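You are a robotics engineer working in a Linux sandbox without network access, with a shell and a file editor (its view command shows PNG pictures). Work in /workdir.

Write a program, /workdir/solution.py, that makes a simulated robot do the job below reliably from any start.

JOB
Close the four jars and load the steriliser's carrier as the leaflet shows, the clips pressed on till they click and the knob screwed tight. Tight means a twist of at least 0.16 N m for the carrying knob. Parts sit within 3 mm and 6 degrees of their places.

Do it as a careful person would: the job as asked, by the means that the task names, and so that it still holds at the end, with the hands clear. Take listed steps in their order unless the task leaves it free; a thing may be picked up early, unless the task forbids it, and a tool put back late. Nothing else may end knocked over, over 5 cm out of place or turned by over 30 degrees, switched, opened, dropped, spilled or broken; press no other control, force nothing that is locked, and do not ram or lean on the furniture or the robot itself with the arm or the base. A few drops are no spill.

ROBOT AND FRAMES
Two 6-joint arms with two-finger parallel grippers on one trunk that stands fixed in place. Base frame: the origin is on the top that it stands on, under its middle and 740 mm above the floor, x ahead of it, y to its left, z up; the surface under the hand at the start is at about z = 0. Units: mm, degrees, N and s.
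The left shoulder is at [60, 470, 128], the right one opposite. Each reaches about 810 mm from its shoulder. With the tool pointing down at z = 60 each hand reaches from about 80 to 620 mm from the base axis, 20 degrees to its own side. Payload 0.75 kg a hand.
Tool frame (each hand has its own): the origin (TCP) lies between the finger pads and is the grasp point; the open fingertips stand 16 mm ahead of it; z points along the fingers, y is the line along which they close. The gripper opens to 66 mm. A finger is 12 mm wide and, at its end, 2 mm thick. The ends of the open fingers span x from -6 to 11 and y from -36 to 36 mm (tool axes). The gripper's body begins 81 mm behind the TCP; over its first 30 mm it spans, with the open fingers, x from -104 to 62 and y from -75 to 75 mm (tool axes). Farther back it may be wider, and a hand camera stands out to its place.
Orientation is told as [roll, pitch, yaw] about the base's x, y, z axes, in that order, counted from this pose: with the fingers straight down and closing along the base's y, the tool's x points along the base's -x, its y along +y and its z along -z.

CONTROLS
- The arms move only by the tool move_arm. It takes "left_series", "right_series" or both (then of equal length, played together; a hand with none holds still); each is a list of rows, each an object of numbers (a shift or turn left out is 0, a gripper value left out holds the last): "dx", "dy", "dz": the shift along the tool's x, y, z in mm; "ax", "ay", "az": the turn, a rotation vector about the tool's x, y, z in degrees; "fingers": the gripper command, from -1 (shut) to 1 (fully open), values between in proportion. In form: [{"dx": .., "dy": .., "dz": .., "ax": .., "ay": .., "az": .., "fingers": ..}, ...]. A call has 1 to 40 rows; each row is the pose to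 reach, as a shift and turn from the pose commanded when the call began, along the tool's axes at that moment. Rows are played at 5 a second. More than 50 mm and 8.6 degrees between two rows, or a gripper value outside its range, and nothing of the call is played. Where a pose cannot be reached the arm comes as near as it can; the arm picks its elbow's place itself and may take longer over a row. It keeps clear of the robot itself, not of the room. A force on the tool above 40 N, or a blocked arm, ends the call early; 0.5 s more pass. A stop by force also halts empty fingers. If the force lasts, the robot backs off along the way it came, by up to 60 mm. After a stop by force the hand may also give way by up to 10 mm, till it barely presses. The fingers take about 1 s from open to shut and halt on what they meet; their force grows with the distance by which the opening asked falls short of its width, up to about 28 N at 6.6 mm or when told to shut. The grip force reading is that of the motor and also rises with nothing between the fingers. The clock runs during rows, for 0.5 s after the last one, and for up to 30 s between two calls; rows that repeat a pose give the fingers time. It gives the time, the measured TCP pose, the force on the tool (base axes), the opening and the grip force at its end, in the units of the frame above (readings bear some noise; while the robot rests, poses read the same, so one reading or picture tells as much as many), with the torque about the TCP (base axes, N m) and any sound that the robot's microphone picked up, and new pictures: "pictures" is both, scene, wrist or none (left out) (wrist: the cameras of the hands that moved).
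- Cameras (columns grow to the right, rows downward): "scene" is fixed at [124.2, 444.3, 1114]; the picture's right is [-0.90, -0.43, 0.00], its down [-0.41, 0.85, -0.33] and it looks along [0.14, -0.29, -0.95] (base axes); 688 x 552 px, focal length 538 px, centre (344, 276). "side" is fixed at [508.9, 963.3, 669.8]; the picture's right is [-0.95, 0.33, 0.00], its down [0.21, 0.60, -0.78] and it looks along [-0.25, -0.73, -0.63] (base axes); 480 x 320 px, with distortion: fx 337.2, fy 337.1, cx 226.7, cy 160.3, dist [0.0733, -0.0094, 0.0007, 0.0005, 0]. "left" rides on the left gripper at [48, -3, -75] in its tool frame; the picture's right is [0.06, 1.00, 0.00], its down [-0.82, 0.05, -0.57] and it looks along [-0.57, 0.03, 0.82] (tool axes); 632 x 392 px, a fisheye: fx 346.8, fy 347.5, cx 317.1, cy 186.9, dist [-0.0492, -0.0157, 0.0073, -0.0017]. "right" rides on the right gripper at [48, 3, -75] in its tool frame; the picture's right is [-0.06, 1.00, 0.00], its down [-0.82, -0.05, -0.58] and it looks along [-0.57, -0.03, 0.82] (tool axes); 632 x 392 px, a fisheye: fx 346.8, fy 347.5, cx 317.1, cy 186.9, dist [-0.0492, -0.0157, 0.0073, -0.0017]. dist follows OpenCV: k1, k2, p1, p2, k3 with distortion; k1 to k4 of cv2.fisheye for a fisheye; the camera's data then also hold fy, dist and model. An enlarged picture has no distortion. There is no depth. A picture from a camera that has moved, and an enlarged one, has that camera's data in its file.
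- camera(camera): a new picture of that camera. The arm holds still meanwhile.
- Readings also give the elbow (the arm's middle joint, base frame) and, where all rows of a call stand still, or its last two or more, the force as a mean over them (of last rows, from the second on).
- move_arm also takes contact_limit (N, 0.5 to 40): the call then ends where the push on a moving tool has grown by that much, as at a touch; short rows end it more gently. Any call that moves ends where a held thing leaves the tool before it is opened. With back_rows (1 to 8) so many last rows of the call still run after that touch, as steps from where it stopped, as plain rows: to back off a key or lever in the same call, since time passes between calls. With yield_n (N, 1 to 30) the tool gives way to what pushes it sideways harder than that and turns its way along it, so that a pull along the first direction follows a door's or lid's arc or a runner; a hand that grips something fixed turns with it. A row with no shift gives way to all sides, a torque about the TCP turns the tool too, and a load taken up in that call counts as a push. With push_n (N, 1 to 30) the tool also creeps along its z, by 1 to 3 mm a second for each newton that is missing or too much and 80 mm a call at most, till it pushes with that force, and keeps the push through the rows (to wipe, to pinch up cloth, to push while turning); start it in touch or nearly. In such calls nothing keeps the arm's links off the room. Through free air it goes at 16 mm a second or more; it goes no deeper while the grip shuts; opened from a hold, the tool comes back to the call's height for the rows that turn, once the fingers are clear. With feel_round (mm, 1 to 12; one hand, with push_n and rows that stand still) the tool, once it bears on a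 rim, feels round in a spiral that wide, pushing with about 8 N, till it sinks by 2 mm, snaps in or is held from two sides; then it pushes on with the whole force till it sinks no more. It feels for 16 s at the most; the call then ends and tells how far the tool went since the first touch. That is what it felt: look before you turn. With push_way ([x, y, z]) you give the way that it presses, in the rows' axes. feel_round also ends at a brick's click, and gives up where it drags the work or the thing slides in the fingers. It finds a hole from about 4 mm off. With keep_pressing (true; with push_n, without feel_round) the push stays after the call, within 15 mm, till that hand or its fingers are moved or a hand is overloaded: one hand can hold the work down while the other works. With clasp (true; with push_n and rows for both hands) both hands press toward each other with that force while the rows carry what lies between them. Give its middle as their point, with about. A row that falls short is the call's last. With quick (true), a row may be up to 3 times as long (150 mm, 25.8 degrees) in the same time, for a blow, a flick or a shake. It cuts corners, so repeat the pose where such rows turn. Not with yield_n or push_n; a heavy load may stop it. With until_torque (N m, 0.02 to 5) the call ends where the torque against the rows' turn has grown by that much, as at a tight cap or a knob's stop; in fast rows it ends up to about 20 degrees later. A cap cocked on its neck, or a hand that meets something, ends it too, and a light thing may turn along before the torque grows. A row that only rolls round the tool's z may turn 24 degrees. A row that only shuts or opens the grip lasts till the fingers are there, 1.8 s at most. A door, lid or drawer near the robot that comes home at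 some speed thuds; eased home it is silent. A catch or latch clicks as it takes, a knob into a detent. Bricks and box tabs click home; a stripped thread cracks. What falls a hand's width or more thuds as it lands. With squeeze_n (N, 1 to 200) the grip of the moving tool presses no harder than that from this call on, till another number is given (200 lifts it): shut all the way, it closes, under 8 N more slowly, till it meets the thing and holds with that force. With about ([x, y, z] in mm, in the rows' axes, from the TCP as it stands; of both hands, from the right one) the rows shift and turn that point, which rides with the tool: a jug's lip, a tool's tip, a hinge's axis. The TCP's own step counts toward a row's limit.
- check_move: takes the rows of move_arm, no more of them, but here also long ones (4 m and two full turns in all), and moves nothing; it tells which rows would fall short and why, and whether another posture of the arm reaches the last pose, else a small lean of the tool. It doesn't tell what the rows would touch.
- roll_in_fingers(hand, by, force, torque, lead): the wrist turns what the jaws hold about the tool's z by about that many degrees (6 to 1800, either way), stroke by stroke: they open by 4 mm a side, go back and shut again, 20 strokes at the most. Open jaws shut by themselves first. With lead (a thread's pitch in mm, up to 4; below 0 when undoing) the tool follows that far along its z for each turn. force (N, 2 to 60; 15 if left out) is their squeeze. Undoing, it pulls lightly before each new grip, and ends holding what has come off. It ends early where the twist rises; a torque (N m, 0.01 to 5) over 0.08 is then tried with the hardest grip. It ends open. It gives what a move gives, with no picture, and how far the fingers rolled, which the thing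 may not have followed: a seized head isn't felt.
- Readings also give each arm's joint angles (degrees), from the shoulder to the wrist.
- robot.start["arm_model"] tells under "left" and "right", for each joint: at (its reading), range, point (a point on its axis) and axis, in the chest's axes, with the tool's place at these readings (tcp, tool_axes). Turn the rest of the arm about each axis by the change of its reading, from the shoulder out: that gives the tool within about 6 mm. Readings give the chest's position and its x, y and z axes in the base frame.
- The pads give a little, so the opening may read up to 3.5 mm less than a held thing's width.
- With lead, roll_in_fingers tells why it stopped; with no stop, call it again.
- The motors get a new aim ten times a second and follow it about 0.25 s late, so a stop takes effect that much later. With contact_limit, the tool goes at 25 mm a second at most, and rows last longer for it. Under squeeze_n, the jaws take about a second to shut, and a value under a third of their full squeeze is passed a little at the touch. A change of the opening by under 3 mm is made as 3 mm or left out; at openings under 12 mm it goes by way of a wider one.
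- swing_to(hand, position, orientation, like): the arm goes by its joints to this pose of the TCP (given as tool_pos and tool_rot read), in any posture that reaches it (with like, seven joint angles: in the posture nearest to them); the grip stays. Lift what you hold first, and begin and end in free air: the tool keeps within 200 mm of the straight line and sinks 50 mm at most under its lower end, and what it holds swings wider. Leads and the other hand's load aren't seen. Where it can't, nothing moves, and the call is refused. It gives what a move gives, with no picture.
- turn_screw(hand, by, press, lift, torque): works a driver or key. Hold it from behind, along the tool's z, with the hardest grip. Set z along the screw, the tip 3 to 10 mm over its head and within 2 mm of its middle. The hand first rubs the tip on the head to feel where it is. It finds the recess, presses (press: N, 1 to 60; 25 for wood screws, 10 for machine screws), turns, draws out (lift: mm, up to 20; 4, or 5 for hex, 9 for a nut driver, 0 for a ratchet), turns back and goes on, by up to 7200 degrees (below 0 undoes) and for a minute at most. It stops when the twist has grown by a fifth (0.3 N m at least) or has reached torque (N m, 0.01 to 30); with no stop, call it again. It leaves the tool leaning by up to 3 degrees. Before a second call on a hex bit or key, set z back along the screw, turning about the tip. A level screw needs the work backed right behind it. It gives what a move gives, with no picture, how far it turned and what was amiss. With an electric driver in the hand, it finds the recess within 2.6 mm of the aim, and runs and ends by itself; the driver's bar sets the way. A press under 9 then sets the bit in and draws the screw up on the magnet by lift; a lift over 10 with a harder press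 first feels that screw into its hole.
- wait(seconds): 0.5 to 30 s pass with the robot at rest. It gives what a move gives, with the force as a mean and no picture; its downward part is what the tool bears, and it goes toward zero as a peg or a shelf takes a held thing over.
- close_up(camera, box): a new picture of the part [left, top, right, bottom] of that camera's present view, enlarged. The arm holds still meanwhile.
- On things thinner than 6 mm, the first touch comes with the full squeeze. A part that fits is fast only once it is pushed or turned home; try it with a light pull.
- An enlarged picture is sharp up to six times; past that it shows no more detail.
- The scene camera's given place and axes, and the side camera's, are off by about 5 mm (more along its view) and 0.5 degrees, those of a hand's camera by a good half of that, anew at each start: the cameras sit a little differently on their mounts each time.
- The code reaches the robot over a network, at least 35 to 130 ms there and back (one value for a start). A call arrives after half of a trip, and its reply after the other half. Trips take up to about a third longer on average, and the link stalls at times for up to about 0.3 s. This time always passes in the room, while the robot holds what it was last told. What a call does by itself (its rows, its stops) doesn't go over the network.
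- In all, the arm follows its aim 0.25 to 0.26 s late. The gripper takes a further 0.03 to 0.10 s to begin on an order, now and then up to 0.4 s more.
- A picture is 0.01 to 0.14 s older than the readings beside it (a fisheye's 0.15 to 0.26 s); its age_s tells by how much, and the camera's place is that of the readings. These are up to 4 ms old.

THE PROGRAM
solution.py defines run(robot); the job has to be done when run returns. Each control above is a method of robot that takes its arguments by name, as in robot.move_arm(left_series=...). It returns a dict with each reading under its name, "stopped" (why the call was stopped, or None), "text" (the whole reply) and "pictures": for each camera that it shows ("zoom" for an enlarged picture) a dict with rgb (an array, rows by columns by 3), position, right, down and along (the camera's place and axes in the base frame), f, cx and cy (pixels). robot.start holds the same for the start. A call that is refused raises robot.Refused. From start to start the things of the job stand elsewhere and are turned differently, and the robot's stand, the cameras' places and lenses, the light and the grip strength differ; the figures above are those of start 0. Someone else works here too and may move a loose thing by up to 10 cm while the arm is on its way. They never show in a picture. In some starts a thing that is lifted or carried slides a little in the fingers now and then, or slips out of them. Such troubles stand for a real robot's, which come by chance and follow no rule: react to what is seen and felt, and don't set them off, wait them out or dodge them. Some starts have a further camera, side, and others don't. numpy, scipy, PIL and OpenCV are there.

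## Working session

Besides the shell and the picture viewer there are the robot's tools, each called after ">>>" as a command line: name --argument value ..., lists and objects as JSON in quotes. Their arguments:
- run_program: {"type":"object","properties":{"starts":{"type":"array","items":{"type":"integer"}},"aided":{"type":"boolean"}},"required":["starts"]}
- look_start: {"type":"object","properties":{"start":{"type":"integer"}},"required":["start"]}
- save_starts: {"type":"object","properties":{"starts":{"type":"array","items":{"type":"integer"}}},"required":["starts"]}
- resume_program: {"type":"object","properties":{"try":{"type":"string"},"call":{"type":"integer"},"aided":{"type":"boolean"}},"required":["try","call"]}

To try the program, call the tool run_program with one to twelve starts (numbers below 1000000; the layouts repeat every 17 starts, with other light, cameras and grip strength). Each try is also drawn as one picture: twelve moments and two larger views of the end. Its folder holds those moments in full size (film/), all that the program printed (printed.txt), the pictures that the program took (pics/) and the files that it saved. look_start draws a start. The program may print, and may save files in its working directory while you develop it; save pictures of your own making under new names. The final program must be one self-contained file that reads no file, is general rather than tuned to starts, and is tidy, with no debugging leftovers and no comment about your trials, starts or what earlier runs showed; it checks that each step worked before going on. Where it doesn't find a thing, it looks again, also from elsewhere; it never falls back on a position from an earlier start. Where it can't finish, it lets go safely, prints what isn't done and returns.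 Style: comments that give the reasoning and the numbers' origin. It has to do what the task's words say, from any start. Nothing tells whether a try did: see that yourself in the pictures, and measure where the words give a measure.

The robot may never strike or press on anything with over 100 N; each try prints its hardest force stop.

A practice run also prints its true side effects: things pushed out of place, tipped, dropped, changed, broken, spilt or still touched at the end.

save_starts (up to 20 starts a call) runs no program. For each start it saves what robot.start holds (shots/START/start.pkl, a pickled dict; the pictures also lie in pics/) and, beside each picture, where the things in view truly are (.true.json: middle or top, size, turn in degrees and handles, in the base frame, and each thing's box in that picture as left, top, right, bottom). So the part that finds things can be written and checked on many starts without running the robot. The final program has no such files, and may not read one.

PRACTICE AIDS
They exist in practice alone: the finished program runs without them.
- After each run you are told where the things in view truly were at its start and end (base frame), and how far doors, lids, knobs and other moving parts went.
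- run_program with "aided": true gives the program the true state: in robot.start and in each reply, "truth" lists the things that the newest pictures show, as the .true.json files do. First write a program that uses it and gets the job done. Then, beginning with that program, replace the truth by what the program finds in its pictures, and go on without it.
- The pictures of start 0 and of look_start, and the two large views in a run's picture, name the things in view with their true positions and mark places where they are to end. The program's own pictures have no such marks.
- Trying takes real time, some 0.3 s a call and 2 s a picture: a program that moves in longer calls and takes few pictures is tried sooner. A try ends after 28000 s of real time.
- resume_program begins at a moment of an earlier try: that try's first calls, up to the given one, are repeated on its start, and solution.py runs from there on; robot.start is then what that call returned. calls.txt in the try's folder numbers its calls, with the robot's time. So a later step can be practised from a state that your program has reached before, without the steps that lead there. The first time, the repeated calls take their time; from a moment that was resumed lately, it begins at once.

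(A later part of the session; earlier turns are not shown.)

```bash
cd /workdir; cat src/a_geometry.py src/b_camera.py src/c_arm.py
```

```text
"""Close four preserving jars and load the steriliser's carrier.

Units are mm, degrees and N. A pose is a 4 x 4 matrix; most helpers also take stacks of poses.
The world frame is the robot's base frame, with z = 0 on the table.
"""
import copy
import functools
import itertools

import cv2
import numpy as np
from scipy import ndimage, optimize
from scipy.spatial.transform import Rotation


class Trouble(Exception):
    """A step did not go as planned; the caller looks again and retries."""


class Hopeless(Exception):
    """Trying again would not help."""


class Lost(Trouble):
    """A thing is not where it was thought to be."""

    def __init__(self, thing):
        super().__init__(f"the {thing.kind.name} is not where it was")
        self.thing = thing


# ---------------------------------------------------------------------------------------------
# Geometry
# ---------------------------------------------------------------------------------------------

def turn(axis, angle):
    """The pose that turns about the axis 'x', 'y' or 'z'."""
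    angle = np.radians(angle)
    i, j = {"x": (1, 2), "y": (2, 0), "z": (0, 1)}[axis]
    pose = np.tile(np.eye(4), np.shape(angle) + (1, 1))
    pose[..., i, i] = pose[..., j, j] = np.cos(angle)
    pose[..., j, i] = np.sin(angle)
    pose[..., i, j] = -np.sin(angle)
    return pose


def shift(x=0.0, y=0.0, z=0.0):
    offset = np.stack(np.broadcast_arrays(x, y, z), -1)
    pose = np.tile(np.eye(4), offset.shape[:-1] + (1, 1))
    pose[..., :3, 3] = offset
    return pose


def to_pose(six):
    """The pose of a shift and a rotation vector, six numbers in all."""
    six = np.asarray(six, float)
    pose = shift(six[..., 0], six[..., 1], six[..., 2])
    turns = Rotation.from_rotvec(np.radians(six[..., 3:]).reshape(-1, 3)).as_matrix()
    pose[..., :3, :3] = turns.reshape(six.shape[:-1] + (3, 3))
    return pose


def to_six(pose):
    turns = Rotation.from_matrix(pose[..., :3, :3].reshape(-1, 3, 3)).as_rotvec(degrees=True)
    return np.concatenate([pose[..., :3, 3], turns.reshape(pose.shape[:-2] + (3,))], -1)


def inverse(pose):
    return np.linalg.inv(pose)


def apply(pose, points):
    """Points (n x 3) carried by a pose, or by each pose of a stack."""
    return np.asarray(points, float) @ np.swapaxes(pose[..., :3, :3], -1, -2) + pose[..., None, :3, 3]


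def nudge(pose, six):
    """The pose shifted along, and turned in place about, the axes of its parent frame."""
    step = to_pose(six)
    moved = step @ pose
    moved[..., :3, 3] = pose[..., :3, 3] + step[..., :3, 3]
    return moved


def gap(pose, start):
    """The six numbers with which nudge() takes start to pose."""
    step = pose @ inverse(start)
    step[..., :3, 3] = pose[..., :3, 3] - start[..., :3, 3]
    return to_six(step)


def length(vectors):
    return np.linalg.norm(vectors, axis=-1)


def unit(vectors):
    return vectors / (length(vectors)[..., None] + 1e-12)


def wrap(angle, period=360.0):
    return (angle + period / 2) % period - period / 2


def bearing(vector):
    return np.degrees(np.arctan2(vector[..., 1], vector[..., 0]))


def lean(pose):
    """The angle between a pose's z axis and the vertical."""
    return np.degrees(np.arccos(np.clip(pose[..., 2, 2], -1, 1)))


def grid(*axes):
    """All combinations of the given values, one in each row."""
    return np.stack(np.meshgrid(*axes, indexing="ij"), -1).reshape(-1, len(axes)).astype(float)


# ---------------------------------------------------------------------------------------------
# Cameras
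# ---------------------------------------------------------------------------------------------

class View:
    """One picture with its lens and its pose (x right, y down, z along the view)."""

    def __init__(self, picture):
        self.rgb = np.ascontiguousarray(picture["rgb"])
        self.pose = shift(*picture["position"])
        axes = np.transpose([picture["right"], picture["down"], picture["along"]])
        self.pose[:3, :3] = Rotation.from_matrix(axes).as_matrix()
        self.focal = np.array([picture["f"], picture.get("fy", picture["f"])], float)
        self.centre = np.array([picture["cx"], picture["cy"]], float)
        self.fisheye = picture["dist"] if picture.get("model") == "fisheye" else None
        self.hidden = np.zeros(self.rgb.shape[:2], bool)    # pixels that show the robot itself
        self.layers = {}

    def layer(self, name, make):
        """An image worked out from the picture, made only once."""
        if name not in self.layers:
            self.layers[name] = make()
        return self.layers[name]

    @property
    def colours(self):
        return self.layer("colours", lambda: self.rgb.astype(np.float32))

    @property
    def eye(self):
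        return self.pose[:3, 3]

    @property
    def size(self):
        return np.array(self.rgb.shape[1::-1])

    def at(self, pose):
        """The same picture, taken to have been shot from another pose."""
        other = copy.copy(self)
        other.pose, other.layers = pose, dict(self.layers)
        return other

    def scale(self, pose):
        """Pixels per mm at this place."""
        return self.focal[0] / length(pose[:3, 3] - self.eye)

    def bend(self, angle):
        """The fisheye's radius, in focal lengths, for a ray at this angle (radians)."""
        return angle * np.polyval([*self.fisheye[::-1], 1.0], angle * angle)

    def pixels(self, points):
        local = (np.asarray(points, float) - self.eye) @ self.pose[:3, :3]
        if self.fisheye is None:
            flat = local[..., :2] / np.maximum(local[..., 2:], 1e-3)
        else:
            # The lens polynomial holds only a little beyond the picture's corners (1.15 rad).
            angle = np.arctan2(length(local[..., :2]), local[..., 2])
            radius = np.where(angle < 1.3, self.bend(angle), angle)
            flat = unit(local[..., :2]) * radius[..., None]
        return flat * self.focal + self.centre

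    def rays(self, pixels):
        flat = (np.asarray(pixels, float) - self.centre) / self.focal
        if self.fisheye is not None:
            radius = angle = length(flat)[..., None] + 1e-9
            for _ in range(8):
                angle = angle * radius / self.bend(angle)
            flat = unit(flat) * np.tan(angle)
        return unit(np.concatenate([flat, np.ones_like(flat[..., :1])], -1)) @ self.pose[:3, :3].T

    def on_level(self, pixels, height):
        """Where the rays of these pixels meet the level plane at this height."""
        rays = self.rays(pixels)
        return self.eye + rays * (height - self.eye[2]) / np.minimum(rays[..., 2:], -1e-3)

    def shows(self, pixels, border=3):
        """Which pixels lie in the picture and not on the robot."""
        inside = np.all((pixels >= border) & (pixels < self.size - 1 - border), -1)
        return inside & ~self.sample(self.hidden, pixels)

    def sample(self, image, pixels):
        cells = np.clip(np.rint(pixels), 0, self.size - 1).astype(int)
        return image[cells[..., 1], cells[..., 0]]

    def hide(self, points, margin):
        """Mark the convex hull of these points, widened by margin pixels, as robot."""
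        hull = cv2.convexHull(np.clip(self.pixels(points), -2e4, 2e4).astype(np.int32))
        mask = self.hidden.astype(np.uint8)
        cv2.fillConvexPoly(mask, hull, 1)
        cv2.polylines(mask, [hull], True, 1, max(1, int(2 * margin)))
        self.hidden = mask > 0

    def box_round(self, points, margin, aspect):
        """A close-up box of this width-to-height ratio that holds the points, as far as it can."""
        pixels = np.clip(self.pixels(points), 0, self.size)
        low, high = pixels.min(0) - margin, pixels.max(0) + margin
        # Enlarging more than six times shows no more detail.
        width = max(high[0] - low[0], (high[1] - low[1]) * aspect, self.size[0] / 6)
        span = np.minimum([width, width / aspect], self.size)
        low = np.clip((low + high - span) / 2, 0, self.size - span)
        return [int(v) for v in (*low, *(low + span))]


# ---------------------------------------------------------------------------------------------
# Arms
# ---------------------------------------------------------------------------------------------

# Link lengths and joint ranges as robot.start["arm_model"] gives them. Joints are counted here so
# that both arms share one chain; MIRROR turns them into the left arm's readings.
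SHOULDERS = {"left": shift(60, 470, 128), "right": shift(60, -470, 128)}
MIRROR = {"left": np.array([-1, 1, 1, -1, 1, -1]), "right": np.ones(6)}
ELBOW_OFFSET, UPPER_ARM, FOREARM, HAND_LENGTH = 59.55, 300.0, 300.0, 200.0
FINGERS_DOWN = turn("y", 180)       # the tool pose that reads as roll = pitch = yaw = 0
FULL_OPENING = 66.0

# The joints are kept some degrees inside their ranges, which leaves room for the lead of the aim.
# The elbow is also kept from stretching out and the wrist from straightening, where a small move
# of the tool takes a large one of the joints.
JOINT_LOW = np.array([-165, -95, 26, -160, 14, -166])
JOINT_HIGH = np.array([165, 64, 168, 160, 120, 166])

STIFFNESS = np.array([1.5, 4.6, 4.2, 1.5, 3.0, 1.5])    # N m per degree, from pressing on the table

# Rough link masses (kg). They only give the shape of the gravity load; its effect is learnt.
UPPER_ARM_MASS, FOREARM_MASS, HAND_MASS = 0.8, 0.95, 1.1


def chain(joints):
    """The poses of the upper arm, forearm and tool, seen from the shoulder."""
    q = np.moveaxis(np.asarray(joints, float), -1, 0)
    upper = turn("z", q[0]) @ turn("y", q[1])
    fore = upper @ shift(ELBOW_OFFSET, 0, UPPER_ARM) @ turn("y", q[2] - 90)
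    wrist = fore @ shift(FOREARM) @ turn("x", q[3]) @ turn("y", q[4]) @ turn("x", q[5])
    return upper, fore, wrist @ shift(HAND_LENGTH) @ turn("y", 90)


def solve_chain(tool):
    """The joints, elbow up and wrist bent down, for tool poses seen from the shoulder.

    Out of reach the elbow comes out straight, which JOINT_LOW rules out.
    """
    wrist = tool[..., :3, 3] - HAND_LENGTH * tool[..., :3, 2]
    upper = np.hypot(ELBOW_OFFSET, UPPER_ARM)
    crank = np.arctan2(ELBOW_OFFSET, UPPER_ARM)
    bend = np.arccos(np.clip((length(wrist) ** 2 - upper ** 2 - FOREARM ** 2) / (2 * upper * FOREARM), -1, 1))
    rise = (np.arctan2(length(wrist[..., :2]), wrist[..., 2])
            - np.arctan2(FOREARM * np.sin(bend), upper + FOREARM * np.cos(bend)))
    waist, shoulder, elbow = bearing(wrist), np.degrees(rise - crank), np.degrees(bend + crank)
    rest = turn("y", 90 - shoulder - elbow) @ turn("z", -waist) @ tool @ turn("y", -90)
    hand = np.degrees([np.arctan2(rest[..., 1, 0], -rest[..., 2, 0]),
                       np.arccos(np.clip(rest[..., 0, 0], -1, 1)),
                       np.arctan2(rest[..., 0, 1], rest[..., 0, 2])])
    return np.stack([waist, shoulder, elbow, *hand], -1)


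def gravity_load(joints):
    """The torque (N m) that the arm's own weight puts on each joint."""
    upper, fore, tool = chain(joints)
    elbow, wrist = fore[..., :3, 3], tool[..., :3, 3] - HAND_LENGTH * tool[..., :3, 2]
    hand = wrist + 0.42 * HAND_LENGTH * tool[..., :3, 2]
    forearm = 0.4 * elbow + 0.6 * wrist
    on_wrist = HAND_MASS * (hand - wrist)
    on_elbow = HAND_MASS * (hand - elbow) + FOREARM_MASS * (forearm - elbow)
    on_shoulder = HAND_MASS * hand + FOREARM_MASS * forearm + UPPER_ARM_MASS * 0.7 * elbow
    pitch_axis = (fore @ turn("x", np.asarray(joints)[..., 3]))[..., :3, 1]
    levers = [(on_shoulder, upper[..., :3, 1]), (on_elbow, upper[..., :3, 1]),
              (on_wrist, fore[..., :3, 0]), (on_wrist, pitch_axis)]
    loads = [np.sum(np.cross(lever, [0, 0, -9.81e-3]) * axis, -1) for lever, axis in levers]
    return np.stack([0 * loads[0], *loads, 0 * loads[0]], -1)


def jacobian(joints):
    """The tool's shift and turn (rows) for one degree of each joint (columns)."""
    return gap(chain(joints + 0.01 * np.eye(6))[2], chain(joints)[2]).T / 0.01


def resample(path, pace, gentle=False):
    """A path of joints in even steps of the tool, with short ones at its ends if gentle."""
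    tools = chain(path)[2]
    steps = gap(tools[1:], tools[:-1])
    # A row may be 50 mm or 8.6 degrees long, so a degree counts for 5.8 mm.
    way = np.cumsum([0, *np.maximum(length(steps[:, :3]), 5.8 * length(steps[:, 3:])) + 1e-6])
    ends = [0.2, 0.55] if gentle and way[-1] > 3 * pace else []
    marks = np.cumsum([0, *ends, *np.ones(int(way[-1] / pace - 2 * sum(ends)) + 1), *ends[::-1]])
    return np.transpose([np.interp(marks / marks[-1], way / way[-1], joint) for joint in path.T])


class Lead:
    """How far each joint's aim must lie beyond the place where the joint is to come to rest.

    A soft joint hangs under its load and stops short by its friction, which grows with the load
    and depends on the side that it comes from. A Kalman filter learns these three parts, and a
    fourth that holds only nearby, from every free move.
    """

    # Rows that are repeated scatter by this much at the tool (mm and degrees).
    SCATTER = np.array([0.8, 0.8, 1.4, 0.2, 0.2, 0.15])

    def __init__(self):
        # First guesses, from stepping each joint to and fro.
        self.weights = grid([0], [0.15] * 6, [0], [0])
        self.weights[1:3] = [-0.1, 0.3, 0.04, 0], [-0.09, 0.15, 0.04, 0]
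        self.weights[3:5, 0] = -0.45, -0.25
        self.doubt = np.diag(np.tile([0.08, 0.12, 0.04, 0.1], 6) ** 2)

    @staticmethod
    def terms(joints, sides):
        load = gravity_load(joints)
        return np.stack([load, sides, sides * np.abs(load), np.ones_like(load)], -1)

    def expect(self, joints, sides):
        return np.sum(self.terms(joints, sides) * self.weights, -1)

    def learn(self, joints, sides, lead, travel, scatter=1.0):
        drift = min(0.01 + 0.003 * travel, 0.08)
        self.doubt += np.diag(np.tile([0, drift / 5, 0, drift], 6) ** 2)
        moved = sides != 0
        terms = (np.eye(6)[:, :, None] * self.terms(joints, sides)).reshape(6, 24)[moved]
        scatter = (np.linalg.pinv(jacobian(joints)) * self.SCATTER * scatter)[moved]
        noise = scatter @ scatter.T + 0.03 ** 2 * np.eye(len(scatter))
        gain = self.doubt @ terms.T @ np.linalg.inv(terms @ self.doubt @ terms.T + noise)
        self.weights += (gain @ (lead[moved] - terms @ self.weights.ravel())).reshape(6, 4)
        self.doubt -= gain @ terms @ self.doubt


class Arm:
    """One arm with its hand camera. Joints are always those that the motors read."""

    # The readings' error, found by calibration: an offset and a flex under load (degrees per N m)
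    # for each joint, then shift and turn of the shoulder and of the camera on the hand.
    OFFSET, FLEX, BASE, MOUNT = slice(0, 6), slice(6, 12), slice(12, 18), slice(18, 24)
    # What this make of arm has in common, and how far one arm may differ from that.
    USUAL = np.array([0, -0.1, 0.25, 0, 0, 0, 0, 0, -0.06, -0.08, -0.02, 0, *[0] * 12])
    SPREAD = np.array([1, 0.6, 0.6, 3, 3, 3, 0.01, 0.03, 0.07, 0.07, 0.07, 0.01,
                       10, 10, 2, 0.3, 0.3, 0.3, 3, 3, 3, 0.35, 0.35, 0.35])

    def __init__(self, robot, side):
        self.robot, self.side = robot, side
        self.lens = View(robot.start["pictures"][side])
        self.mount = inverse(self.read_pose(robot.start)) @ self.lens.pose
        self.errors = self.USUAL.copy()
        self.lead = Lead()
        self.aim = None         # the commanded joints; None while they are not known
        self.goal = None        # the joints at which it was last to settle
        self.sides = None       # and the sense in which each of them came there
        self.take(robot.start)

    # ----- where the arm is

    def read_pose(self, reply):
        pose = shift(*reply[self.side + "_tool_pos"])
        pose[:3, :3] = Rotation.from_euler("xyz", reply[self.side + "_tool_rot"], degrees=True).as_matrix()
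        return pose @ FINGERS_DOWN

    def read_joints(self, pose):
        return solve_chain(inverse(SHOULDERS[self.side]) @ pose)

    def take(self, reply):
        self.reply = reply
        self.joints = self.read_joints(self.read_pose(reply))
        self.opening = reply[self.side + "_grip_width"]

    def links(self, joints, errors=None):
        """The true poses of the upper arm, forearm and tool for these joint readings."""
        errors = self.errors if errors is None else errors
        true = joints + errors[..., self.OFFSET] + errors[..., self.FLEX] * gravity_load(joints)
        base = SHOULDERS[self.side] @ to_pose(errors[..., self.BASE])
        return [base @ link for link in chain(true)]

    def tool(self, joints=None):
        return self.links(self.joints if joints is None else joints)[2]

    def camera(self, joints, errors=None):
        errors = self.errors if errors is None else errors
        return self.links(joints, errors)[2] @ nudge(self.mount, errors[..., self.MOUNT])

    def solve(self, tool):
        """The joint readings at which the tool truly has this pose."""
        base = SHOULDERS[self.side] @ to_pose(self.errors[self.BASE])
        joints = solve_chain(inverse(base) @ tool) - self.errors[self.OFFSET]
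        return joints - self.errors[self.FLEX] * gravity_load(joints)

    @staticmethod
    def allows(joints):
        return np.all((joints >= JOINT_LOW) & (joints <= JOINT_HIGH), -1)

    def without_fingers(self, view, opening):
        levels = [16, -20, -58]
        spans = np.transpose([*finger_outline(opening, levels), levels])
        corners = np.vstack([grid(span[:2], span[2:4], span[4:]) for span in spans])
        view = view.at(self.camera(self.joints))
        for side in (1, -1):
            view.hide(apply(self.tool(), corners * [1, side, 1]), 0.02 * view.focal[0])
        return view

    def picture(self, points=None, margin=25):
        """An enlarged picture of these points, or else the whole view, with the fingers masked."""
        self.take(self.robot.wait(seconds=0.5))     # the picture is up to 0.26 s old
        if points is None:
            shot = self.robot.camera(camera=self.side)["pictures"][self.side]
        else:
            box = self.lens.at(self.camera(self.joints)).box_round(points, margin, 1.0)
            shot = self.robot.close_up(camera=self.side, box=box)["pictures"]["zoom"]
        return self.without_fingers(View(shot), self.opening)

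    # ----- moving

    def swing(self, aim):
        """Set the joints' aims outright. Rows meet their pose only to about 1 mm; this repeats to 0.3."""
        pose = SHOULDERS[self.side] @ chain(aim)[2]
        angles = Rotation.from_matrix((pose @ FINGERS_DOWN)[:3, :3]).as_euler("xyz", degrees=True)
        like = np.insert(aim * MIRROR[self.side], 2, 0.0)
        try:
            self.take(self.robot.swing_to(hand=self.side, position=pose[:3, 3].tolist(),
                                          orientation=angles.tolist(), like=like.tolist()))
        except self.robot.Refused:
            if self.aim is None:
                raise Trouble(f"the {self.side} arm cannot take up its aim") from None
            self.send(resample(np.array([self.aim, aim]), 6)[1:])
        self.aim = None if self.reply["stopped"] else aim
        return self.reply["stopped"]

    def anchor(self):
        """Make the commanded pose known: rows are relative to it, and a stop changes it."""
        aim = self.joints + self.lead.expect(self.joints, np.zeros(6))
        self.swing(aim)
        self.aim = aim

    def send(self, aims, fingers=None, **options):
        """Play one row for each aim. Tells why the robot stopped early, if it did."""
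        tools = chain(np.vstack([self.aim, aims]))[2]
        rows = [dict(zip(("dx", "dy", "dz", "ax", "ay", "az"), row.tolist()))
                for row in to_six(inverse(tools[0]) @ tools[1:])]
        if fingers is not None:
            rows = [dict(row, fingers=fingers) for row in rows]
        try:
            self.take(self.robot.move_arm(**{self.side + "_series": rows}, **options))
        except self.robot.Refused as refusal:
            raise Trouble(f"a move of the {self.side} arm was refused: {refusal}") from None
        self.aim = None if self.reply["stopped"] else aims[-1]
        return self.reply["stopped"]

    def follow(self, path, pace=40.0, learn=True, **options):
        """Run along a path of joints, at about pace mm a row, with each joint's lead added."""
        if self.aim is None:
            self.anchor()
        path = resample(np.vstack([self.joints, path]), pace, gentle=True)
        sides = np.zeros_like(path)
        for i in range(1, len(path)):
            # A joint that has next to no way left is not worth turning back.
            needed = np.abs(path[i - 1:] - path[i - 1]).max(0) > 0.05
            sides[i] = np.where(needed, np.sign(path[i] - path[i - 1]), sides[i - 1])
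        aims = np.vstack([self.aim, (path + self.lead.expect(path, sides))[1:]])
        # Where a joint turns back its lead jumps, which can make a row too long.
        aims = np.vstack([resample(aims[i:i + 2], 47)[1:] for i in range(len(aims) - 1)] + [aims[-1]])
        # Calls are short enough for their turn to stay under half a circle.
        for part in np.array_split(aims, (len(aims) - 1) // 22 + 1):
            if self.send(part, **options):
                return self.reply["stopped"]
        if learn:
            # Only a joint that has come a fair way from one side shows its friction.
            sides = sides[-1] * (np.abs(path[-4:] - path[-1]).max(0) > 0.25)
            self.lead.learn(self.joints, sides, self.aim - self.joints, np.abs(path[-1] - path[0]).sum())
        return None

    def go(self, path, pace=40.0):
        """Follow a path through free air."""
        stopped = self.follow(path, pace)
        if stopped:
            raise Trouble(f"the {self.side} arm was stopped: {stopped}")

    def line(self, tool):
        """The joints along the straight line from the tool's present pose to this one."""
        start = self.tool()
        return self.solve(nudge(start, np.linspace(0, 1, 9)[1:, None] * gap(tool, start)))

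    def settle(self, tool, point, away, within, tries=6):
        """Bring a point that rides with the tool to its place, coming from the direction away.

        Tiny corrections are lost in the joints' friction, so each try backs every joint off by
        about half a degree and comes in afresh, with the lead learnt from the try before.
        """
        self.goal = self.solve(tool)
        back = self.solve(nudge(tool, [*(7 * away), 0, 0, 0])) - self.goal
        back[[0, 3]] = 0.4, -0.6    # waist and forearm roll, in the senses that cancel at the tool
        back = np.copysign(np.maximum(np.abs(back), 0.4), back)
        for done in range(tries):
            for joints in (self.goal + back, self.goal):
                way = joints - self.joints
                self.sides = np.sign(way)
                self.swing(joints + self.lead.expect(joints, self.sides))
                self.check_free(self.tool(joints), point, 9)
                self.lead.learn(self.joints, self.sides * (np.abs(way) > 0.2), self.aim - self.joints,
                                np.abs(way).sum(), 0.4)
            log('  settle',self.miss(tool, point))  # DEV
            if length(self.miss(tool, point) / within) < 1 + 0.12 * done:
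                break

    def check_free(self, tool, point, lag):
        if self.reply["stopped"] or length(self.miss(tool, point)) > lag:
            raise Trouble(f"the {self.side} hand has met something")

    def advance(self, tool, catch_up=False):
        """Go on from where the arm has settled. In free air it may also catch up what it lags."""
        start, self.goal = self.joints if catch_up else self.goal, self.solve(tool)
        before = self.lead.expect(start, self.sides)
        self.sides = np.where(np.abs(self.goal - start) > 0.15, np.sign(self.goal - start), self.sides)
        return self.swing(self.aim + self.goal - start + self.lead.expect(self.goal, self.sides) - before)

    def bear_down(self, force):
        """Add this much (N) to the downward push. Only aiming lower would push outward as well."""
        torques = -force * jacobian(self.joints)[2] * np.degrees(1e-3)
        return self.swing(self.aim + torques / STIFFNESS)

    def roll(self, by, pace, **options):
        """Turn the last joint alone, by pace degrees a row."""
        angles = np.linspace(0, by, int(abs(by) / pace) + 2)[1:]
        return self.send(self.aim + angles[:, None] * np.eye(6)[5], **options)

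    def miss(self, tool, point):
        """How far a point that rides with the tool is from where this pose would have it."""
        return (apply(self.tool(), [point]) - apply(tool, [point]))[0]

    def set_fingers(self, opening, squeeze=200):
        if self.aim is None:
            self.anchor()
        self.send(np.tile(self.aim, (3, 1)), float(2 * opening / FULL_OPENING - 1), squeeze_n=squeeze)
```

```bash
cd /workdir; cat src/d_room.py src/e_edges.py src/f_shapes.py
```

```text
# ---------------------------------------------------------------------------------------------
# Keeping clear of things
# ---------------------------------------------------------------------------------------------

def block(x, y, top, radius=0.0, half=(0.0, 0.0), yaw=0.0):
    """An obstacle that stands on the table: a rectangle widened by a radius, up to a height."""
    return np.array([x, y, yaw, *half, radius, top], float)


# The trunk's pole and foot and the arms' feet, measured in the scene pictures.
ROBOT_BLOCKS = [block(0, 0, 1200, 25), block(0, 0, 60, 55)] + [
    part for y in (470, -470) for part in (block(60, y, 25, 105), block(60, y, 165, 65))]


def finger_outline(opening, levels):
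    """For each level (tool z) the finger's span in x and its inner and outer y.

    Measured in close-ups that one hand took of the other: the fingers are wedges whose inner
    faces part by 4 degrees toward the hand.
    """
    half = opening / 2
    return (np.interp(levels, [-58, -40, 16], [-26, -18.7, -1.7]),
            np.interp(levels, [-58, -20, 16], [29, 16, 8.2]),
            half + np.interp(levels, [-80, 16], [7, 0]),
            half + np.interp(levels, [-60, -20, 16], [28, 15.2, 1.85]))


def hand_balls(opening):
    """Balls (x, y, z, radius) in the tool frame that cover the hand, margin included.

    The margin grows from the fingertips, which the hand camera guides, to the hand's body.
    """
    levels = np.array([16, 9, 0, -10, -22, -34, -46, -58, -70])
    balls = [grid(np.linspace(left, right, 3 if z > -5 else 5), [-outer, -inner, inner, outer], z,
                  np.interp(z, [-58, 16], [3.5, 0.8]))
             for z, left, right, inner, outer in zip(levels, *finger_outline(opening, levels))]
    balls += [grid([-18, 0, 18], np.linspace(-66, 66, 9), [-92], [15]),        # the fingers' rail
              grid([34, 50], [0], [-85], [17]),                                # the camera
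              grid([-101, -88, -72], [-11, 11], [-110, -132], [18]),           # the box opposite it
              grid([0], [0], [-135, -165, -200], [48])]                        # motor and wrist
    return np.vstack(balls)


def carried(pose, balls):
    """Balls taken along by a pose, or by each pose of a stack."""
    centres = apply(pose, balls[:, :3])
    return np.concatenate([centres, np.broadcast_to(balls[:, 3:], centres.shape[:-1] + (1,))], -1)


def beside(x, y, obstacle):
    """How far these places are from a block, seen from above; below 0 inside it."""
    middle_x, middle_y, yaw, half_x, half_y, rounding, _ = obstacle
    cos, sin = np.cos(np.radians(yaw)), np.sin(np.radians(yaw))
    u = np.abs(cos * (x - middle_x) + sin * (y - middle_y)) - half_x
    v = np.abs(cos * (y - middle_y) - sin * (x - middle_x)) - half_y
    return np.hypot(np.maximum(u, 0), np.maximum(v, 0)) + np.minimum(np.maximum(u, v), 0) - rounding


def clearance(balls, blocks, enough=40.0):
    """The least gap between each set of balls and the blocks or the table, up to enough."""
    x, y, z, radius = np.moveaxis(balls, -1, 0)
    gaps = np.minimum(z - radius, enough)
    for obstacle in blocks:
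        middle_x, middle_y, _, half_x, half_y, rounding, top = obstacle
        span = np.hypot(half_x, half_y) + rounding + enough + radius.max(initial=0)
        if x.size and x.min() - span < middle_x < x.max() + span and y.min() - span < middle_y < y.max() + span:
            near = (z - radius < top + enough) & (np.abs(x - middle_x) < span) & (np.abs(y - middle_y) < span)
            aside, above = beside(x[near], y[near], obstacle), z[near] - top
            outside = np.hypot(np.maximum(aside, 0), np.maximum(above, 0))
            gaps[near] = np.minimum(gaps[near], outside + np.minimum(np.maximum(aside, above), 0) - radius[near])
    return gaps.min(-1)


def arm_clearance(arm, joints, balls, blocks, enough=40.0):
    """The clearance of the forearm, and of balls that ride with the tool, at each posture."""
    _, fore, tool = arm.links(joints)
    forearm = grid(np.linspace(0, 270, 10), [0], [0], [38])
    return clearance(np.concatenate([carried(tool, balls), carried(fore, forearm)], -2), blocks, enough)


def travel(joints):
    """The length of a joint move, in steps of 2 degrees of the arm or 6 of the wrist."""
    return np.max(np.abs(joints) / [2, 2, 2, 6, 6, 6], -1)


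def between(*postures):
    return np.vstack([np.linspace(a, b, int(travel(b - a)) + 2)[1:] for a, b in zip(postures, postures[1:])])


def lowest(tool, balls):
    return np.min(apply(tool, balls[:, :3])[..., 2] - balls[:, 3], -1)


def ways_out(arm, joints, balls):
    """The posture itself, and others that are lifted to various heights, drawn in and swung aside."""
    height, reach, aside = grid([110, 175, 225, 280], [600, 380], [0, -8, 8]).T
    tool = arm.tool(joints)
    rise = np.maximum(height - lowest(tool, balls), 0)
    wrist = tool[:3, 3] - HAND_LENGTH * tool[:3, 2] - SHOULDERS[arm.side][:3, 3]
    room = np.minimum(reach, np.sqrt(np.maximum(595 ** 2 - (wrist[2] + rise) ** 2, 1)))     # 595: the elbow's limit
    pull = wrist[:2, None] * (np.minimum(1, room / length(wrist[:2])) - 1)
    lifted = arm.solve(shift(*pull, rise) @ tool)
    lifted[np.abs(lifted - joints)[:, [3, 5]].max(1) > 60, 3:] = joints[3:]     # rather than flip the wrist
    lifted[:, 0] += aside
    # A stretched arm cannot rise without drawing in, unless it lets the hand tip up with it.
    tipped = joints - grid([0], [7, 14, 24], [0, -8], [0], [0], [0])
    return np.vstack([joints, np.clip([*lifted, *tipped], JOINT_LOW, JOINT_HIGH)])


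def route(arm, goal, balls, blocks):
    """A path to the goal posture: straight if that is free, else up, across and down."""
    ends = np.array([arm.joints, goal])
    tips, floors, gaps = arm.tool(ends)[:, :3, 3], lowest(arm.tool(ends), balls), arm_clearance(arm, ends, balls, blocks)

    def risk(path):
        # On the way the arm trails its path by a centimetre or two, so it needs 28 mm, and it stays
        # above a jar's height in case one has been moved. Near the ends it only has to gain room.
        tools = arm.tool(path)
        far = length(tools[..., None, :3, 3] - tips)
        need = np.minimum(28, np.min(gaps + 0.15 * far, -1) - 1)
        short = (need - arm_clearance(arm, path, balls, blocks)) / np.maximum(need, 2)
        low = np.minimum(95, np.min(floors + 0.6 * far, -1) - 25) - lowest(tools, balls)
        return np.where(short.max(-1) < 0.7, 60 * short.max(-1).clip(0) + low.max(-1).clip(0), np.inf)

    if risk(between(*ends)) == 0:
        return between(*ends)
    outs, ins = (ways_out(arm, end, balls) for end in ends)
    out_costs, in_costs = (travel(ways - end) + risk(np.linspace(end, ways, 16, axis=1))
                           for end, ways in zip(ends, (outs, ins)))
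    bounds = out_costs[:, None] + travel(outs[:, None] - ins) + in_costs
    best, least = None, np.inf
    for i, j in zip(*np.unravel_index(np.argsort(bounds, None), bounds.shape)):
        if bounds[i, j] >= least:
            break
        cost = bounds[i, j] + risk(between(outs[i], ins[j]))
        if cost < least:
            best, least = between(ends[0], outs[i], ins[j], goal), cost
    if best is None:
        raise Trouble(f"no free way for the {arm.side} arm")
    return best


# ---------------------------------------------------------------------------------------------
# Finding a shape's pose by its edges
# ---------------------------------------------------------------------------------------------
# A shape is a table of samples along its edges. A row holds the point, the edge's direction, the
# normals of the two faces that meet there, and how much the sample counts when none, one or both
# of these faces look at the camera.
POINT, ALONG, FACE_A, FACE_B, COUNTS = (slice(i, i + 3) for i in range(0, 15, 3))
SHARP, SOFT, OUTLINE, HOLLOW, GLASS, UNSEEN = (
    (0, 1, 1), (0, 1, 0.4), (0, 1, 0), (0, 0, 0.5), (0.4, 1, 0.7), (0, 0, 0))


def edge(start, end, face_a, face_b, counts, step=2.5):
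    start, end = np.array(start, float), np.array(end, float)
    parts = max(1, round(length(end - start) / step))
    return np.array([[*(start + (end - start) * (i + 0.5) / parts), *unit(end - start), *face_a, *face_b, *counts]
                     for i in range(parts)])


def moved(pose, edges):
    """The samples carried by a pose, or a copy of them for each pose of a stack."""
    vectors = edges[:, :12].reshape(-1, 3) @ np.swapaxes(pose[..., :3, :3], -1, -2)
    vectors[..., ::4, :] += pose[..., None, :3, 3]
    vectors = vectors.reshape(-1, 12)
    return np.hstack([vectors, np.tile(edges[:, COUNTS], (len(vectors) // len(edges), 1))])


def lathe(*profile, step=2.5):
    """A round body; its profile of (radius, height, counts) runs up the outside and down the inside."""
    corners = np.array([[radius, 0, height] for radius, height, _ in profile], float)
    faces = unit(np.cross([0, 1, 0], np.diff(corners, axis=0)))
    edges = []
    for corner, (_, _, counts), below, above in zip(corners[1:], profile[1:], faces, faces[1:]):
        if any(counts):
            angles = np.linspace(0, 360, max(16, round(2 * np.pi * corner[0] / step)), endpoint=False)
            edges.append(moved(turn("z", angles), np.array([[*corner, 0, 1, 0, *below, *above, *counts]])))
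    # A smooth side has an edge only where it turns away from the camera.
    for start, end, face, (_, _, counts) in zip(corners, corners[1:], faces, profile[1:]):
        if face[0] > 0.7 and length(end - start) > 3 and any(counts):
            halves = apply(turn("z", [-5, 5]), [face])[:, 0]
            edges.append(moved(turn("z", np.arange(0, 360, 10)), edge(start, end, *halves, OUTLINE, step)))
    return np.vstack(edges)


def prism(corners, low, high, counts=SHARP, step=2.5):
    """A polygon, given anticlockwise, drawn out from one height to another."""
    corners = np.array(corners, float)
    ahead = np.roll(corners, -1, 0)
    faces = unit(np.cross(np.pad(ahead - corners, [(0, 0), (0, 1)]), [0, 0, 1]))
    edges = []
    for a, b, face, before in zip(corners, ahead, faces, np.roll(faces, 1, 0)):
        edges += [edge([*a, z], [*b, z], face, [0, 0, up], counts, step) for z, up in ((low, -1), (high, 1))]
        bend = np.cross(before, face)[2]
        edges.append(edge([*a, low], [*a, high], before, face,
                          counts if bend > 0.5 else OUTLINE if bend > 0 else HOLLOW if bend < -0.5 else UNSEEN, step))
    return np.vstack(edges)


def cuboid(left, right, front, back, low, high, counts=SHARP, step=2.5):
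    return prism([(left, front), (right, front), (right, back), (left, back)], low, high, counts, step)


def unobstructed(points, eye, pillars):
    """Which points the eye sees past these upright cylinders (x, y, radius, top)."""
    free = np.ones(len(points), bool)
    sight = eye - points
    for x, y, radius, top in pillars:
        offset = [x, y] - points[:, :2]
        below_top = np.clip((top - points[:, 2]) / np.maximum(sight[:, 2], 1e-6), 0, 1)
        nearest = np.clip(np.sum(offset * sight[:, :2], 1) / (length(sight[:, :2]) ** 2 + 1e-6), 0, below_top)
        free &= (below_top == 0) | (length(offset - nearest[:, None] * sight[:, :2]) > radius)
    return free


class Shape:
    """The edges of a thing. With a tone, a measure of its colour, only rises of that tone count."""

    def __init__(self, *edges, tone=None):
        self.edges = np.vstack(edges)
        self.tone = tone

    def outline(self, view, pose, pillars=()):
        """The samples that face the camera, how much each counts, and which of them nothing hides."""
        sight = apply(inverse(pose), [view.eye]) - self.edges[:, POINT]
        facing = sum(np.sum(sight * self.edges[:, face], 1) > 0 for face in (FACE_A, FACE_B))
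        counts = np.choose(facing, self.edges[:, COUNTS].T)
        edges, counts = self.edges[counts > 0], counts[counts > 0]
        points = apply(pose, edges[:, POINT])
        return edges, counts, view.shows(view.pixels(points)) & unobstructed(points, view.eye, pillars)

    def image(self, view):
        return view.layer(self.tone, lambda: cv2.GaussianBlur(
            view.colours if self.tone is None else self.tone(view.colours).astype(np.float32), (0, 0), 0.6))


def project(view, poses, edges):
    """Each sample's pixel, and the direction in the picture that leads out across its edge."""
    pixels, ahead, outward = (view.pixels(apply(poses, edges[:, POINT] + 0.1 * way))
                              for way in (0, edges[:, ALONG], edges[:, FACE_A] + edges[:, FACE_B]))
    across = unit(ahead - pixels)[..., ::-1] * [1, -1]
    return pixels, across * np.copysign(1, np.sum(across * (outward - pixels), -1))[..., None]


def nearest_edges(image, pixels, across, width):
    """How far across each sample the likeliest edge lies (pixels), and how steep it is."""
    steps = np.arange(-round(5 * width) - 3, round(5 * width) + 4) / 2
    aside = np.array([-1.5, 0, 1.5])[:, None, None, None] * (across[:, None, ::-1] * [1, -1])
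    places = (pixels[:, None] + steps[:, None] * across[:, None] + aside).astype(np.float32)
    strips = [cv2.remap(image, strip, None, cv2.INTER_CUBIC, borderMode=cv2.BORDER_REPLICATE) for strip in places]
    profile = sum(strips) / 3
    slope, lengthwise = profile[:, :-2] - profile[:, 2:], (strips[2] - strips[0])[:, 1:-1] / 3
    slope, lengthwise = ((length(slope), length(lengthwise)) if image.ndim == 3
                         else (np.maximum(slope, 0), np.abs(lengthwise)))
    slope = np.sqrt(np.maximum(slope ** 2 - (2 * lengthwise) ** 2, 0))     # drops edges over 27 degrees askew
    before, here, after = slope[:, :-2], slope[:, 1:-1], slope[:, 2:]
    peaks = np.sqrt(here) * ((here > before) & (here >= after)) * np.exp(-0.5 * (steps[2:-2] / width) ** 2)
    best = np.arange(len(pixels)), peaks.argmax(1)
    between_steps = 0.25 * (before - after)[best] / np.minimum((before + after - 2 * here)[best], -1e-6)
    return steps[2:-2][best[1]] + np.clip(between_steps, -0.25, 0.25), here[best] * (peaks[best] > 0)


class Fit:
    """The pose, close to a first guess, at which a shape's edges lie on those in the views.

    doubt holds the guess's six standard deviations, or, in columns, the ways in which it may be
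    wrong. score is the share of the samples in sight that lie on an edge; seen is the share of all
    samples that are in sight; weight is the inverse covariance that the pictures alone give;
    change is how far the edges lie from those of the guess, in pixels.
    """

    FAINT, CLEAR = 1.2, 6.0     # steepness (grey levels per pixel) of picture noise and of a sure edge
    SCATTER = 0.1               # pixels; what is left of the errors when all samples are averaged

    def __init__(self, shape, views, guess, doubt, start=None, widths=(3, 2, 1.4, 1, 1), pillars=()):
        modes = np.diag(doubt) if np.ndim(doubt) == 1 else doubt
        self.pose = guess if start is None else start
        amounts = np.linalg.lstsq(modes, gap(self.pose, guess), rcond=None)[0]
        for width in widths:
            slopes, misses, steep, counts, total = map(np.concatenate, zip(
                *(self.compare(shape, view, width, pillars) for view in views)))
            sure = np.clip((steep - self.FAINT) / (self.CLEAR - self.FAINT), 0, 1) ** 0.5
            step = np.zeros(len(amounts))
            for _ in range(4):
                left = misses - slopes @ modes @ step
                weights = counts * sure / (1 + (2 * left / width) ** 2) / (total.mean() * (width * self.SCATTER) ** 2)
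                self.weight = slopes.T * weights @ slopes
                step = np.linalg.solve(modes.T @ self.weight @ modes + np.eye(len(step)),
                                       modes.T @ (slopes.T @ (weights * misses)) - amounts)
            amounts += step
            self.pose = nudge(guess, modes @ amounts)
        self.score = np.sum(counts * sure * np.exp(-0.5 * (left / widths[-1]) ** 2)) / max(counts.sum(), 1e-6)
        self.seen = counts.sum() / total.sum()
        self.change = np.sqrt(np.sum(weights * (slopes @ modes @ amounts) ** 2) / max(weights.sum(), 1e-9))

    def compare(self, shape, view, width, pillars):
        edges, counts, free = shape.outline(view, self.pose, pillars)
        pixels, across = project(view, self.pose, edges)
        nudged = view.pixels(apply(nudge(self.pose, 0.01 * np.eye(6)), edges[:, POINT]))
        slopes = np.sum((nudged - pixels) * across, -1).T / 0.01
        misses, steep = nearest_edges(shape.image(view), np.clip(pixels, -9, 9999), across, width)
        return slopes, misses, steep, counts * free, [counts.sum()]


def edge_field(image, hidden, blur):
    """At each pixel, the edges nearby as a vector; colour edges have no sign, so their angle is doubled."""
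    image = cv2.GaussianBlur(image, (0, 0), max(0.5, blur / 3))
    right, down = (cv2.Sobel(image, cv2.CV_32F, *order, scale=max(1, blur / 2) / 8) for order in ((1, 0), (0, 1)))
    if image.ndim == 3:
        dot = functools.partial(np.einsum, "ijk,ijk->ij")
        field = np.dstack([dot(right, right) - dot(down, down), 2 * dot(right, down)])
        field /= length(field)[..., None] + (0.6 * Fit.CLEAR) ** 2
    else:
        field = -np.dstack([right, down])
        field /= length(field)[..., None] + Fit.CLEAR
    return cv2.GaussianBlur(field * ~hidden[..., None], (0, 0), blur)


def scan(shape, view, guesses, shifts, step, keep, pillars):
    """Try each guess at each shift, which lie step mm apart, and give the best few poses."""
    blur = max(1.0, round(1.1 * step * view.scale(guesses[0])) / 2)
    image = shape.image(view)
    field = view.layer((shape.tone, blur), lambda: edge_field(image, view.hidden, blur))
    scores = []
    for guess in guesses:
        edges, counts, _ = shape.outline(view, guess)
        few = np.random.default_rng(0).permutation(len(edges))[:220]
        points = apply(guess, edges[few, POINT])
        counts = counts[few] * unobstructed(points, view.eye, pillars) / counts[few].sum()
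        right, down = project(view, guess, edges[few])[1].T
        expected = [right * right - down * down, 2 * right * down] if image.ndim == 3 else [right, down]
        places = view.pixels(points + shifts[:, None]).astype(np.float32)
        found = cv2.remap(field, places, None, cv2.INTER_LINEAR)
        scores.append(found.reshape(len(shifts), -1) @ (np.transpose(expected) * counts[:, None]).ravel())
    poses = (shift(*shifts.T) @ np.array(guesses)[:, None]).reshape(-1, 4, 4)
    order = np.argsort(-np.ravel(scores))[:400]
    marks = apply(poses[order], shape.edges[::len(shape.edges) // 12, POINT])
    best = []
    for i in range(len(order)):
        if len(best) < keep and all(length(marks[i] - marks[j]).max() > 2.1 * step for j in best):
            best.append(i)
    return poses[order[best]]


def locate(shape, view, guesses, doubt, spread, step, plane=np.eye(3), keep=3, pillars=(), centred=False):
    """The best fit within spread mm of the guesses, along the first two columns of plane.

    The doubt is counted from the first guess if centred, else from each pose that the scan finds.
    """
    span = np.arange(-round(spread / step), round(spread / step) + 1) * step
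    scale = view.scale(guesses[0])
    last = max(1.0, 0.3 * scale)    # the shapes are true to about 0.3 mm
    widths = [*np.geomspace(max(0.8 * step * scale, 2 * last), last, 5), last]
    fits = [Fit(shape, [view], guesses[0] if centred else start, doubt, start, widths, pillars)
            for start in scan(shape, view, guesses, grid(span, span, [0]) @ plane.T, step, keep, pillars)]
    return max(fits, key=lambda fit: fit.score)


def about(point, pose, doubt):
    """The ways in which a pose may be wrong, if it turns about this point and not its origin."""
    return gap(shift(*point) @ to_pose(0.01 * np.diag(doubt)) @ shift(*-np.asarray(point)) @ pose, pose).T / 0.01


# ---------------------------------------------------------------------------------------------
# The things, as measured in close-ups from many sides
# ---------------------------------------------------------------------------------------------

def darkness(colours):
    return -np.minimum(colours.mean(-1), 110)


def finger_shape(opening):
    """The three edges of each finger that the hand camera sees against the background."""
    (left, *_, tip_left), (_, right, _, tip_right), (inner, *_, tip_inner), (_, outer, _, tip_outer) = (
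        finger_outline(opening, [-40, -20, 0, 16]))
    lines = [([tip_right - 1, tip_inner, 16], [tip_left + 1, tip_inner, 16], [0, -1, 1]),
             ([tip_left, tip_inner, 16], [left, inner, -40], [-1, -1, 0]),
             ([tip_right, tip_outer, 16], [right, outer, -20], [1, 1, 0])]
    return Shape(*(edge(*(np.multiply(v, [1, side, 1]) for v in (start, end, out, out)), (1, 1, 1), step=1.5)
                   for start, end, out in lines for side in (1, -1)), tone=darkness)


# The carrier's frame has the thermometer's tube on its y axis. Its tray stands on feet, 6 mm high.
RING_RADIUS, RING_TOP, TUBE_Y, TUBE_TOP = 66.05, 26.0, 88.05, 62.1
FLOOR, SEAT_LEVEL, WASHER_TOP, STUD_TOP = 9.0, 12.0, 135.0, 147.0
CARRIER_SHAPE = Shape(
    lathe((0, 6, UNSEEN), (107, 6, (0, 0.3, 0)), (107, 22, SHARP), (102.9, 22, SHARP), (102.9, FLOOR, UNSEEN), step=6),
    moved(turn("z", [45, 135, 225, 315]) @ shift(RING_RADIUS),
          lathe((29.8, FLOOR, UNSEEN), (29.8, RING_TOP, SHARP), (27.9, RING_TOP, SHARP), (27.9, FLOOR, HOLLOW),
                (0, FLOOR, UNSEEN), step=4)),
    moved(shift(0, TUBE_Y), lathe((11.2, RING_TOP, UNSEEN), (11.2, TUBE_TOP, SHARP), (9.65, TUBE_TOP, SHARP),
                                  (9.65, FLOOR, UNSEEN), step=2)),
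    lathe((3.95, 46, UNSEEN), (3.95, 121, OUTLINE), (3.95, 122, UNSEEN), step=5),
    lathe((0, 132, UNSEEN), (9, 132, OUTLINE), (9, 134.4, SOFT), (3.9, WASHER_TOP, UNSEEN), (3.9, 146, OUTLINE),
          (3, STUD_TOP, SOFT), (0, STUD_TOP, UNSEEN), step=1.5))


def orangeness(colours):
    """High on a seal, and about nothing on wood, steel and glass."""
    return colours @ np.float32([1.0, -1.6, 0.6])


def greenness(colours):
    """Clear glass hardly differs in brightness from what lies behind it, but it tints it green."""
    tint = cv2.GaussianBlur(colours @ np.float32([-0.3, 1, -0.7]) / (colours[..., 1] + 10), (0, 0), 0.8)
    return np.clip(1200 * (tint - np.median(tint[::4, ::4])), -70, 150)


def brightness(colours):
    return colours[..., 0]


def warmth(colours):
    return colours @ np.float32([1.5, 0.0, -1.5])


# Round things have their origin in the middle of their underside.
JAR_SHAPE = Shape(lathe(
    (0, 0, UNSEEN), (24, 0, (0, 0.6, 0)), (25.7, 2.5, (0, 0.6, 0)), (25.7, 68, (0, 0.1, 0)), (28.6, 72, OUTLINE),
    (28.6, 77, OUTLINE), (0, 77, UNSEEN)), tone=greenness)
# From close above, the thin wall hardly shows and the fruit's edges mislead; the flange is plain.
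FLANGE_SHAPE = Shape(lathe((0, 72, UNSEEN), (28.6, 72, OUTLINE), (28.6, 77, OUTLINE), (0, 77, UNSEEN), step=1.5),
                     tone=greenness)
LID_SHAPE = Shape(lathe(
    (0, 0, UNSEEN), (15.5, 0, (0.4, 0.4, 0.4)), (18.2, 6.9, (0.3, 0.3, 0.3)), (28.5, 6.9, (0.2, 1, 0.2)),
    (28.5, 15.4, (0, 1, 0.2)), (27, 17, (0, 1, 0.3)), (0, 17, UNSEEN)))
KNOB_SHAPE = Shape(lathe(
    (0, 0, UNSEEN), (11, 0, (0, 0.6, 0)), (11, 19.3, UNSEEN), (18, 19.3, (0, 0.5, 0)), (18, 29, OUTLINE),
    (17.4, 31.5, OUTLINE), (15.6, 33, OUTLINE), (0, 33, UNSEEN), step=1.5), tone=darkness)
# The scale and the cap; the steel foot shows only when it is out of the stand and the tube.
THERMOMETER_SHAPE = Shape(
    lathe((0, 55.8, UNSEEN), (7.25, 55.8, OUTLINE), (7.25, 160, OUTLINE), (7.25, 161, UNSEEN)),
    lathe((0, 170.8, UNSEEN), (8.5, 170.8, OUTLINE), (8.5, 183.3, OUTLINE), (7.9, 184, OUTLINE), (0, 184, UNSEEN),
          step=1.5))
BARE_THERMOMETER_SHAPE = Shape(THERMOMETER_SHAPE.edges,
                               lathe((0, 0, UNSEEN), (7, 0, OUTLINE), (7, 52, OUTLINE), (7, 53, UNSEEN)))


def seal_shape():
    """The ring, with its tab along x."""
    ring = lathe((23.1, 0.4, UNSEEN), (28.6, 0.4, OUTLINE), (28.6, 2.8, OUTLINE), (23.1, 2.8, OUTLINE),
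                 (23.1, 0.4, OUTLINE), (28.6, 0.4, UNSEEN))
    tab = cuboid(26, 39.3, -5, 5, 1, 2.4, OUTLINE, step=0.8)
    return Shape(ring[(ring[:, 0] < 25) | (np.abs(ring[:, 1]) > 6)], tab[tab[:, 0] > 29.5], tone=orangeness)


def clip_shape():
    """The bar along x with its origin under the middle, the legs below and the block on top."""
    leg = [(29.8, 0), (29.8, -17), (32.8, -23.4), (34, -23.4), (32.4, 1.6)]
    band = prism(leg + [(-x, z) for x, z in leg[::-1]], -7, 7, SOFT, step=2)
    top = cuboid(-13.1, 13.1, -6.8, 6.8, 1.6, 10.4, SOFT, step=1.5)
    return Shape(moved(turn("x", 90), band), top[top[:, 2] > 2])


def stand_shape():
    body = cuboid(-28, 28, -28, 28, 5, 45, SOFT)
    return Shape(cuboid(-39.8, 39.8, -39.8, 39.8, 1, 5, OUTLINE), body[body[:, 2] > 5.1],
                 lathe((12, 45, UNSEEN), (8, 45, SOFT), (8, 30, UNSEEN)))


RACK_SHAPE = Shape(cuboid(-40, 40, -166, 166, 0, 5, OUTLINE, step=5), tone=warmth)
# An A3 sheet that leans back by 30 degrees; its origin is the middle of its lower edge.
LEAFLET_SHAPE = Shape(moved(turn("y", 30), cuboid(0, 1, -210, 210, 0, 301, OUTLINE, step=8)), tone=brightness)
```

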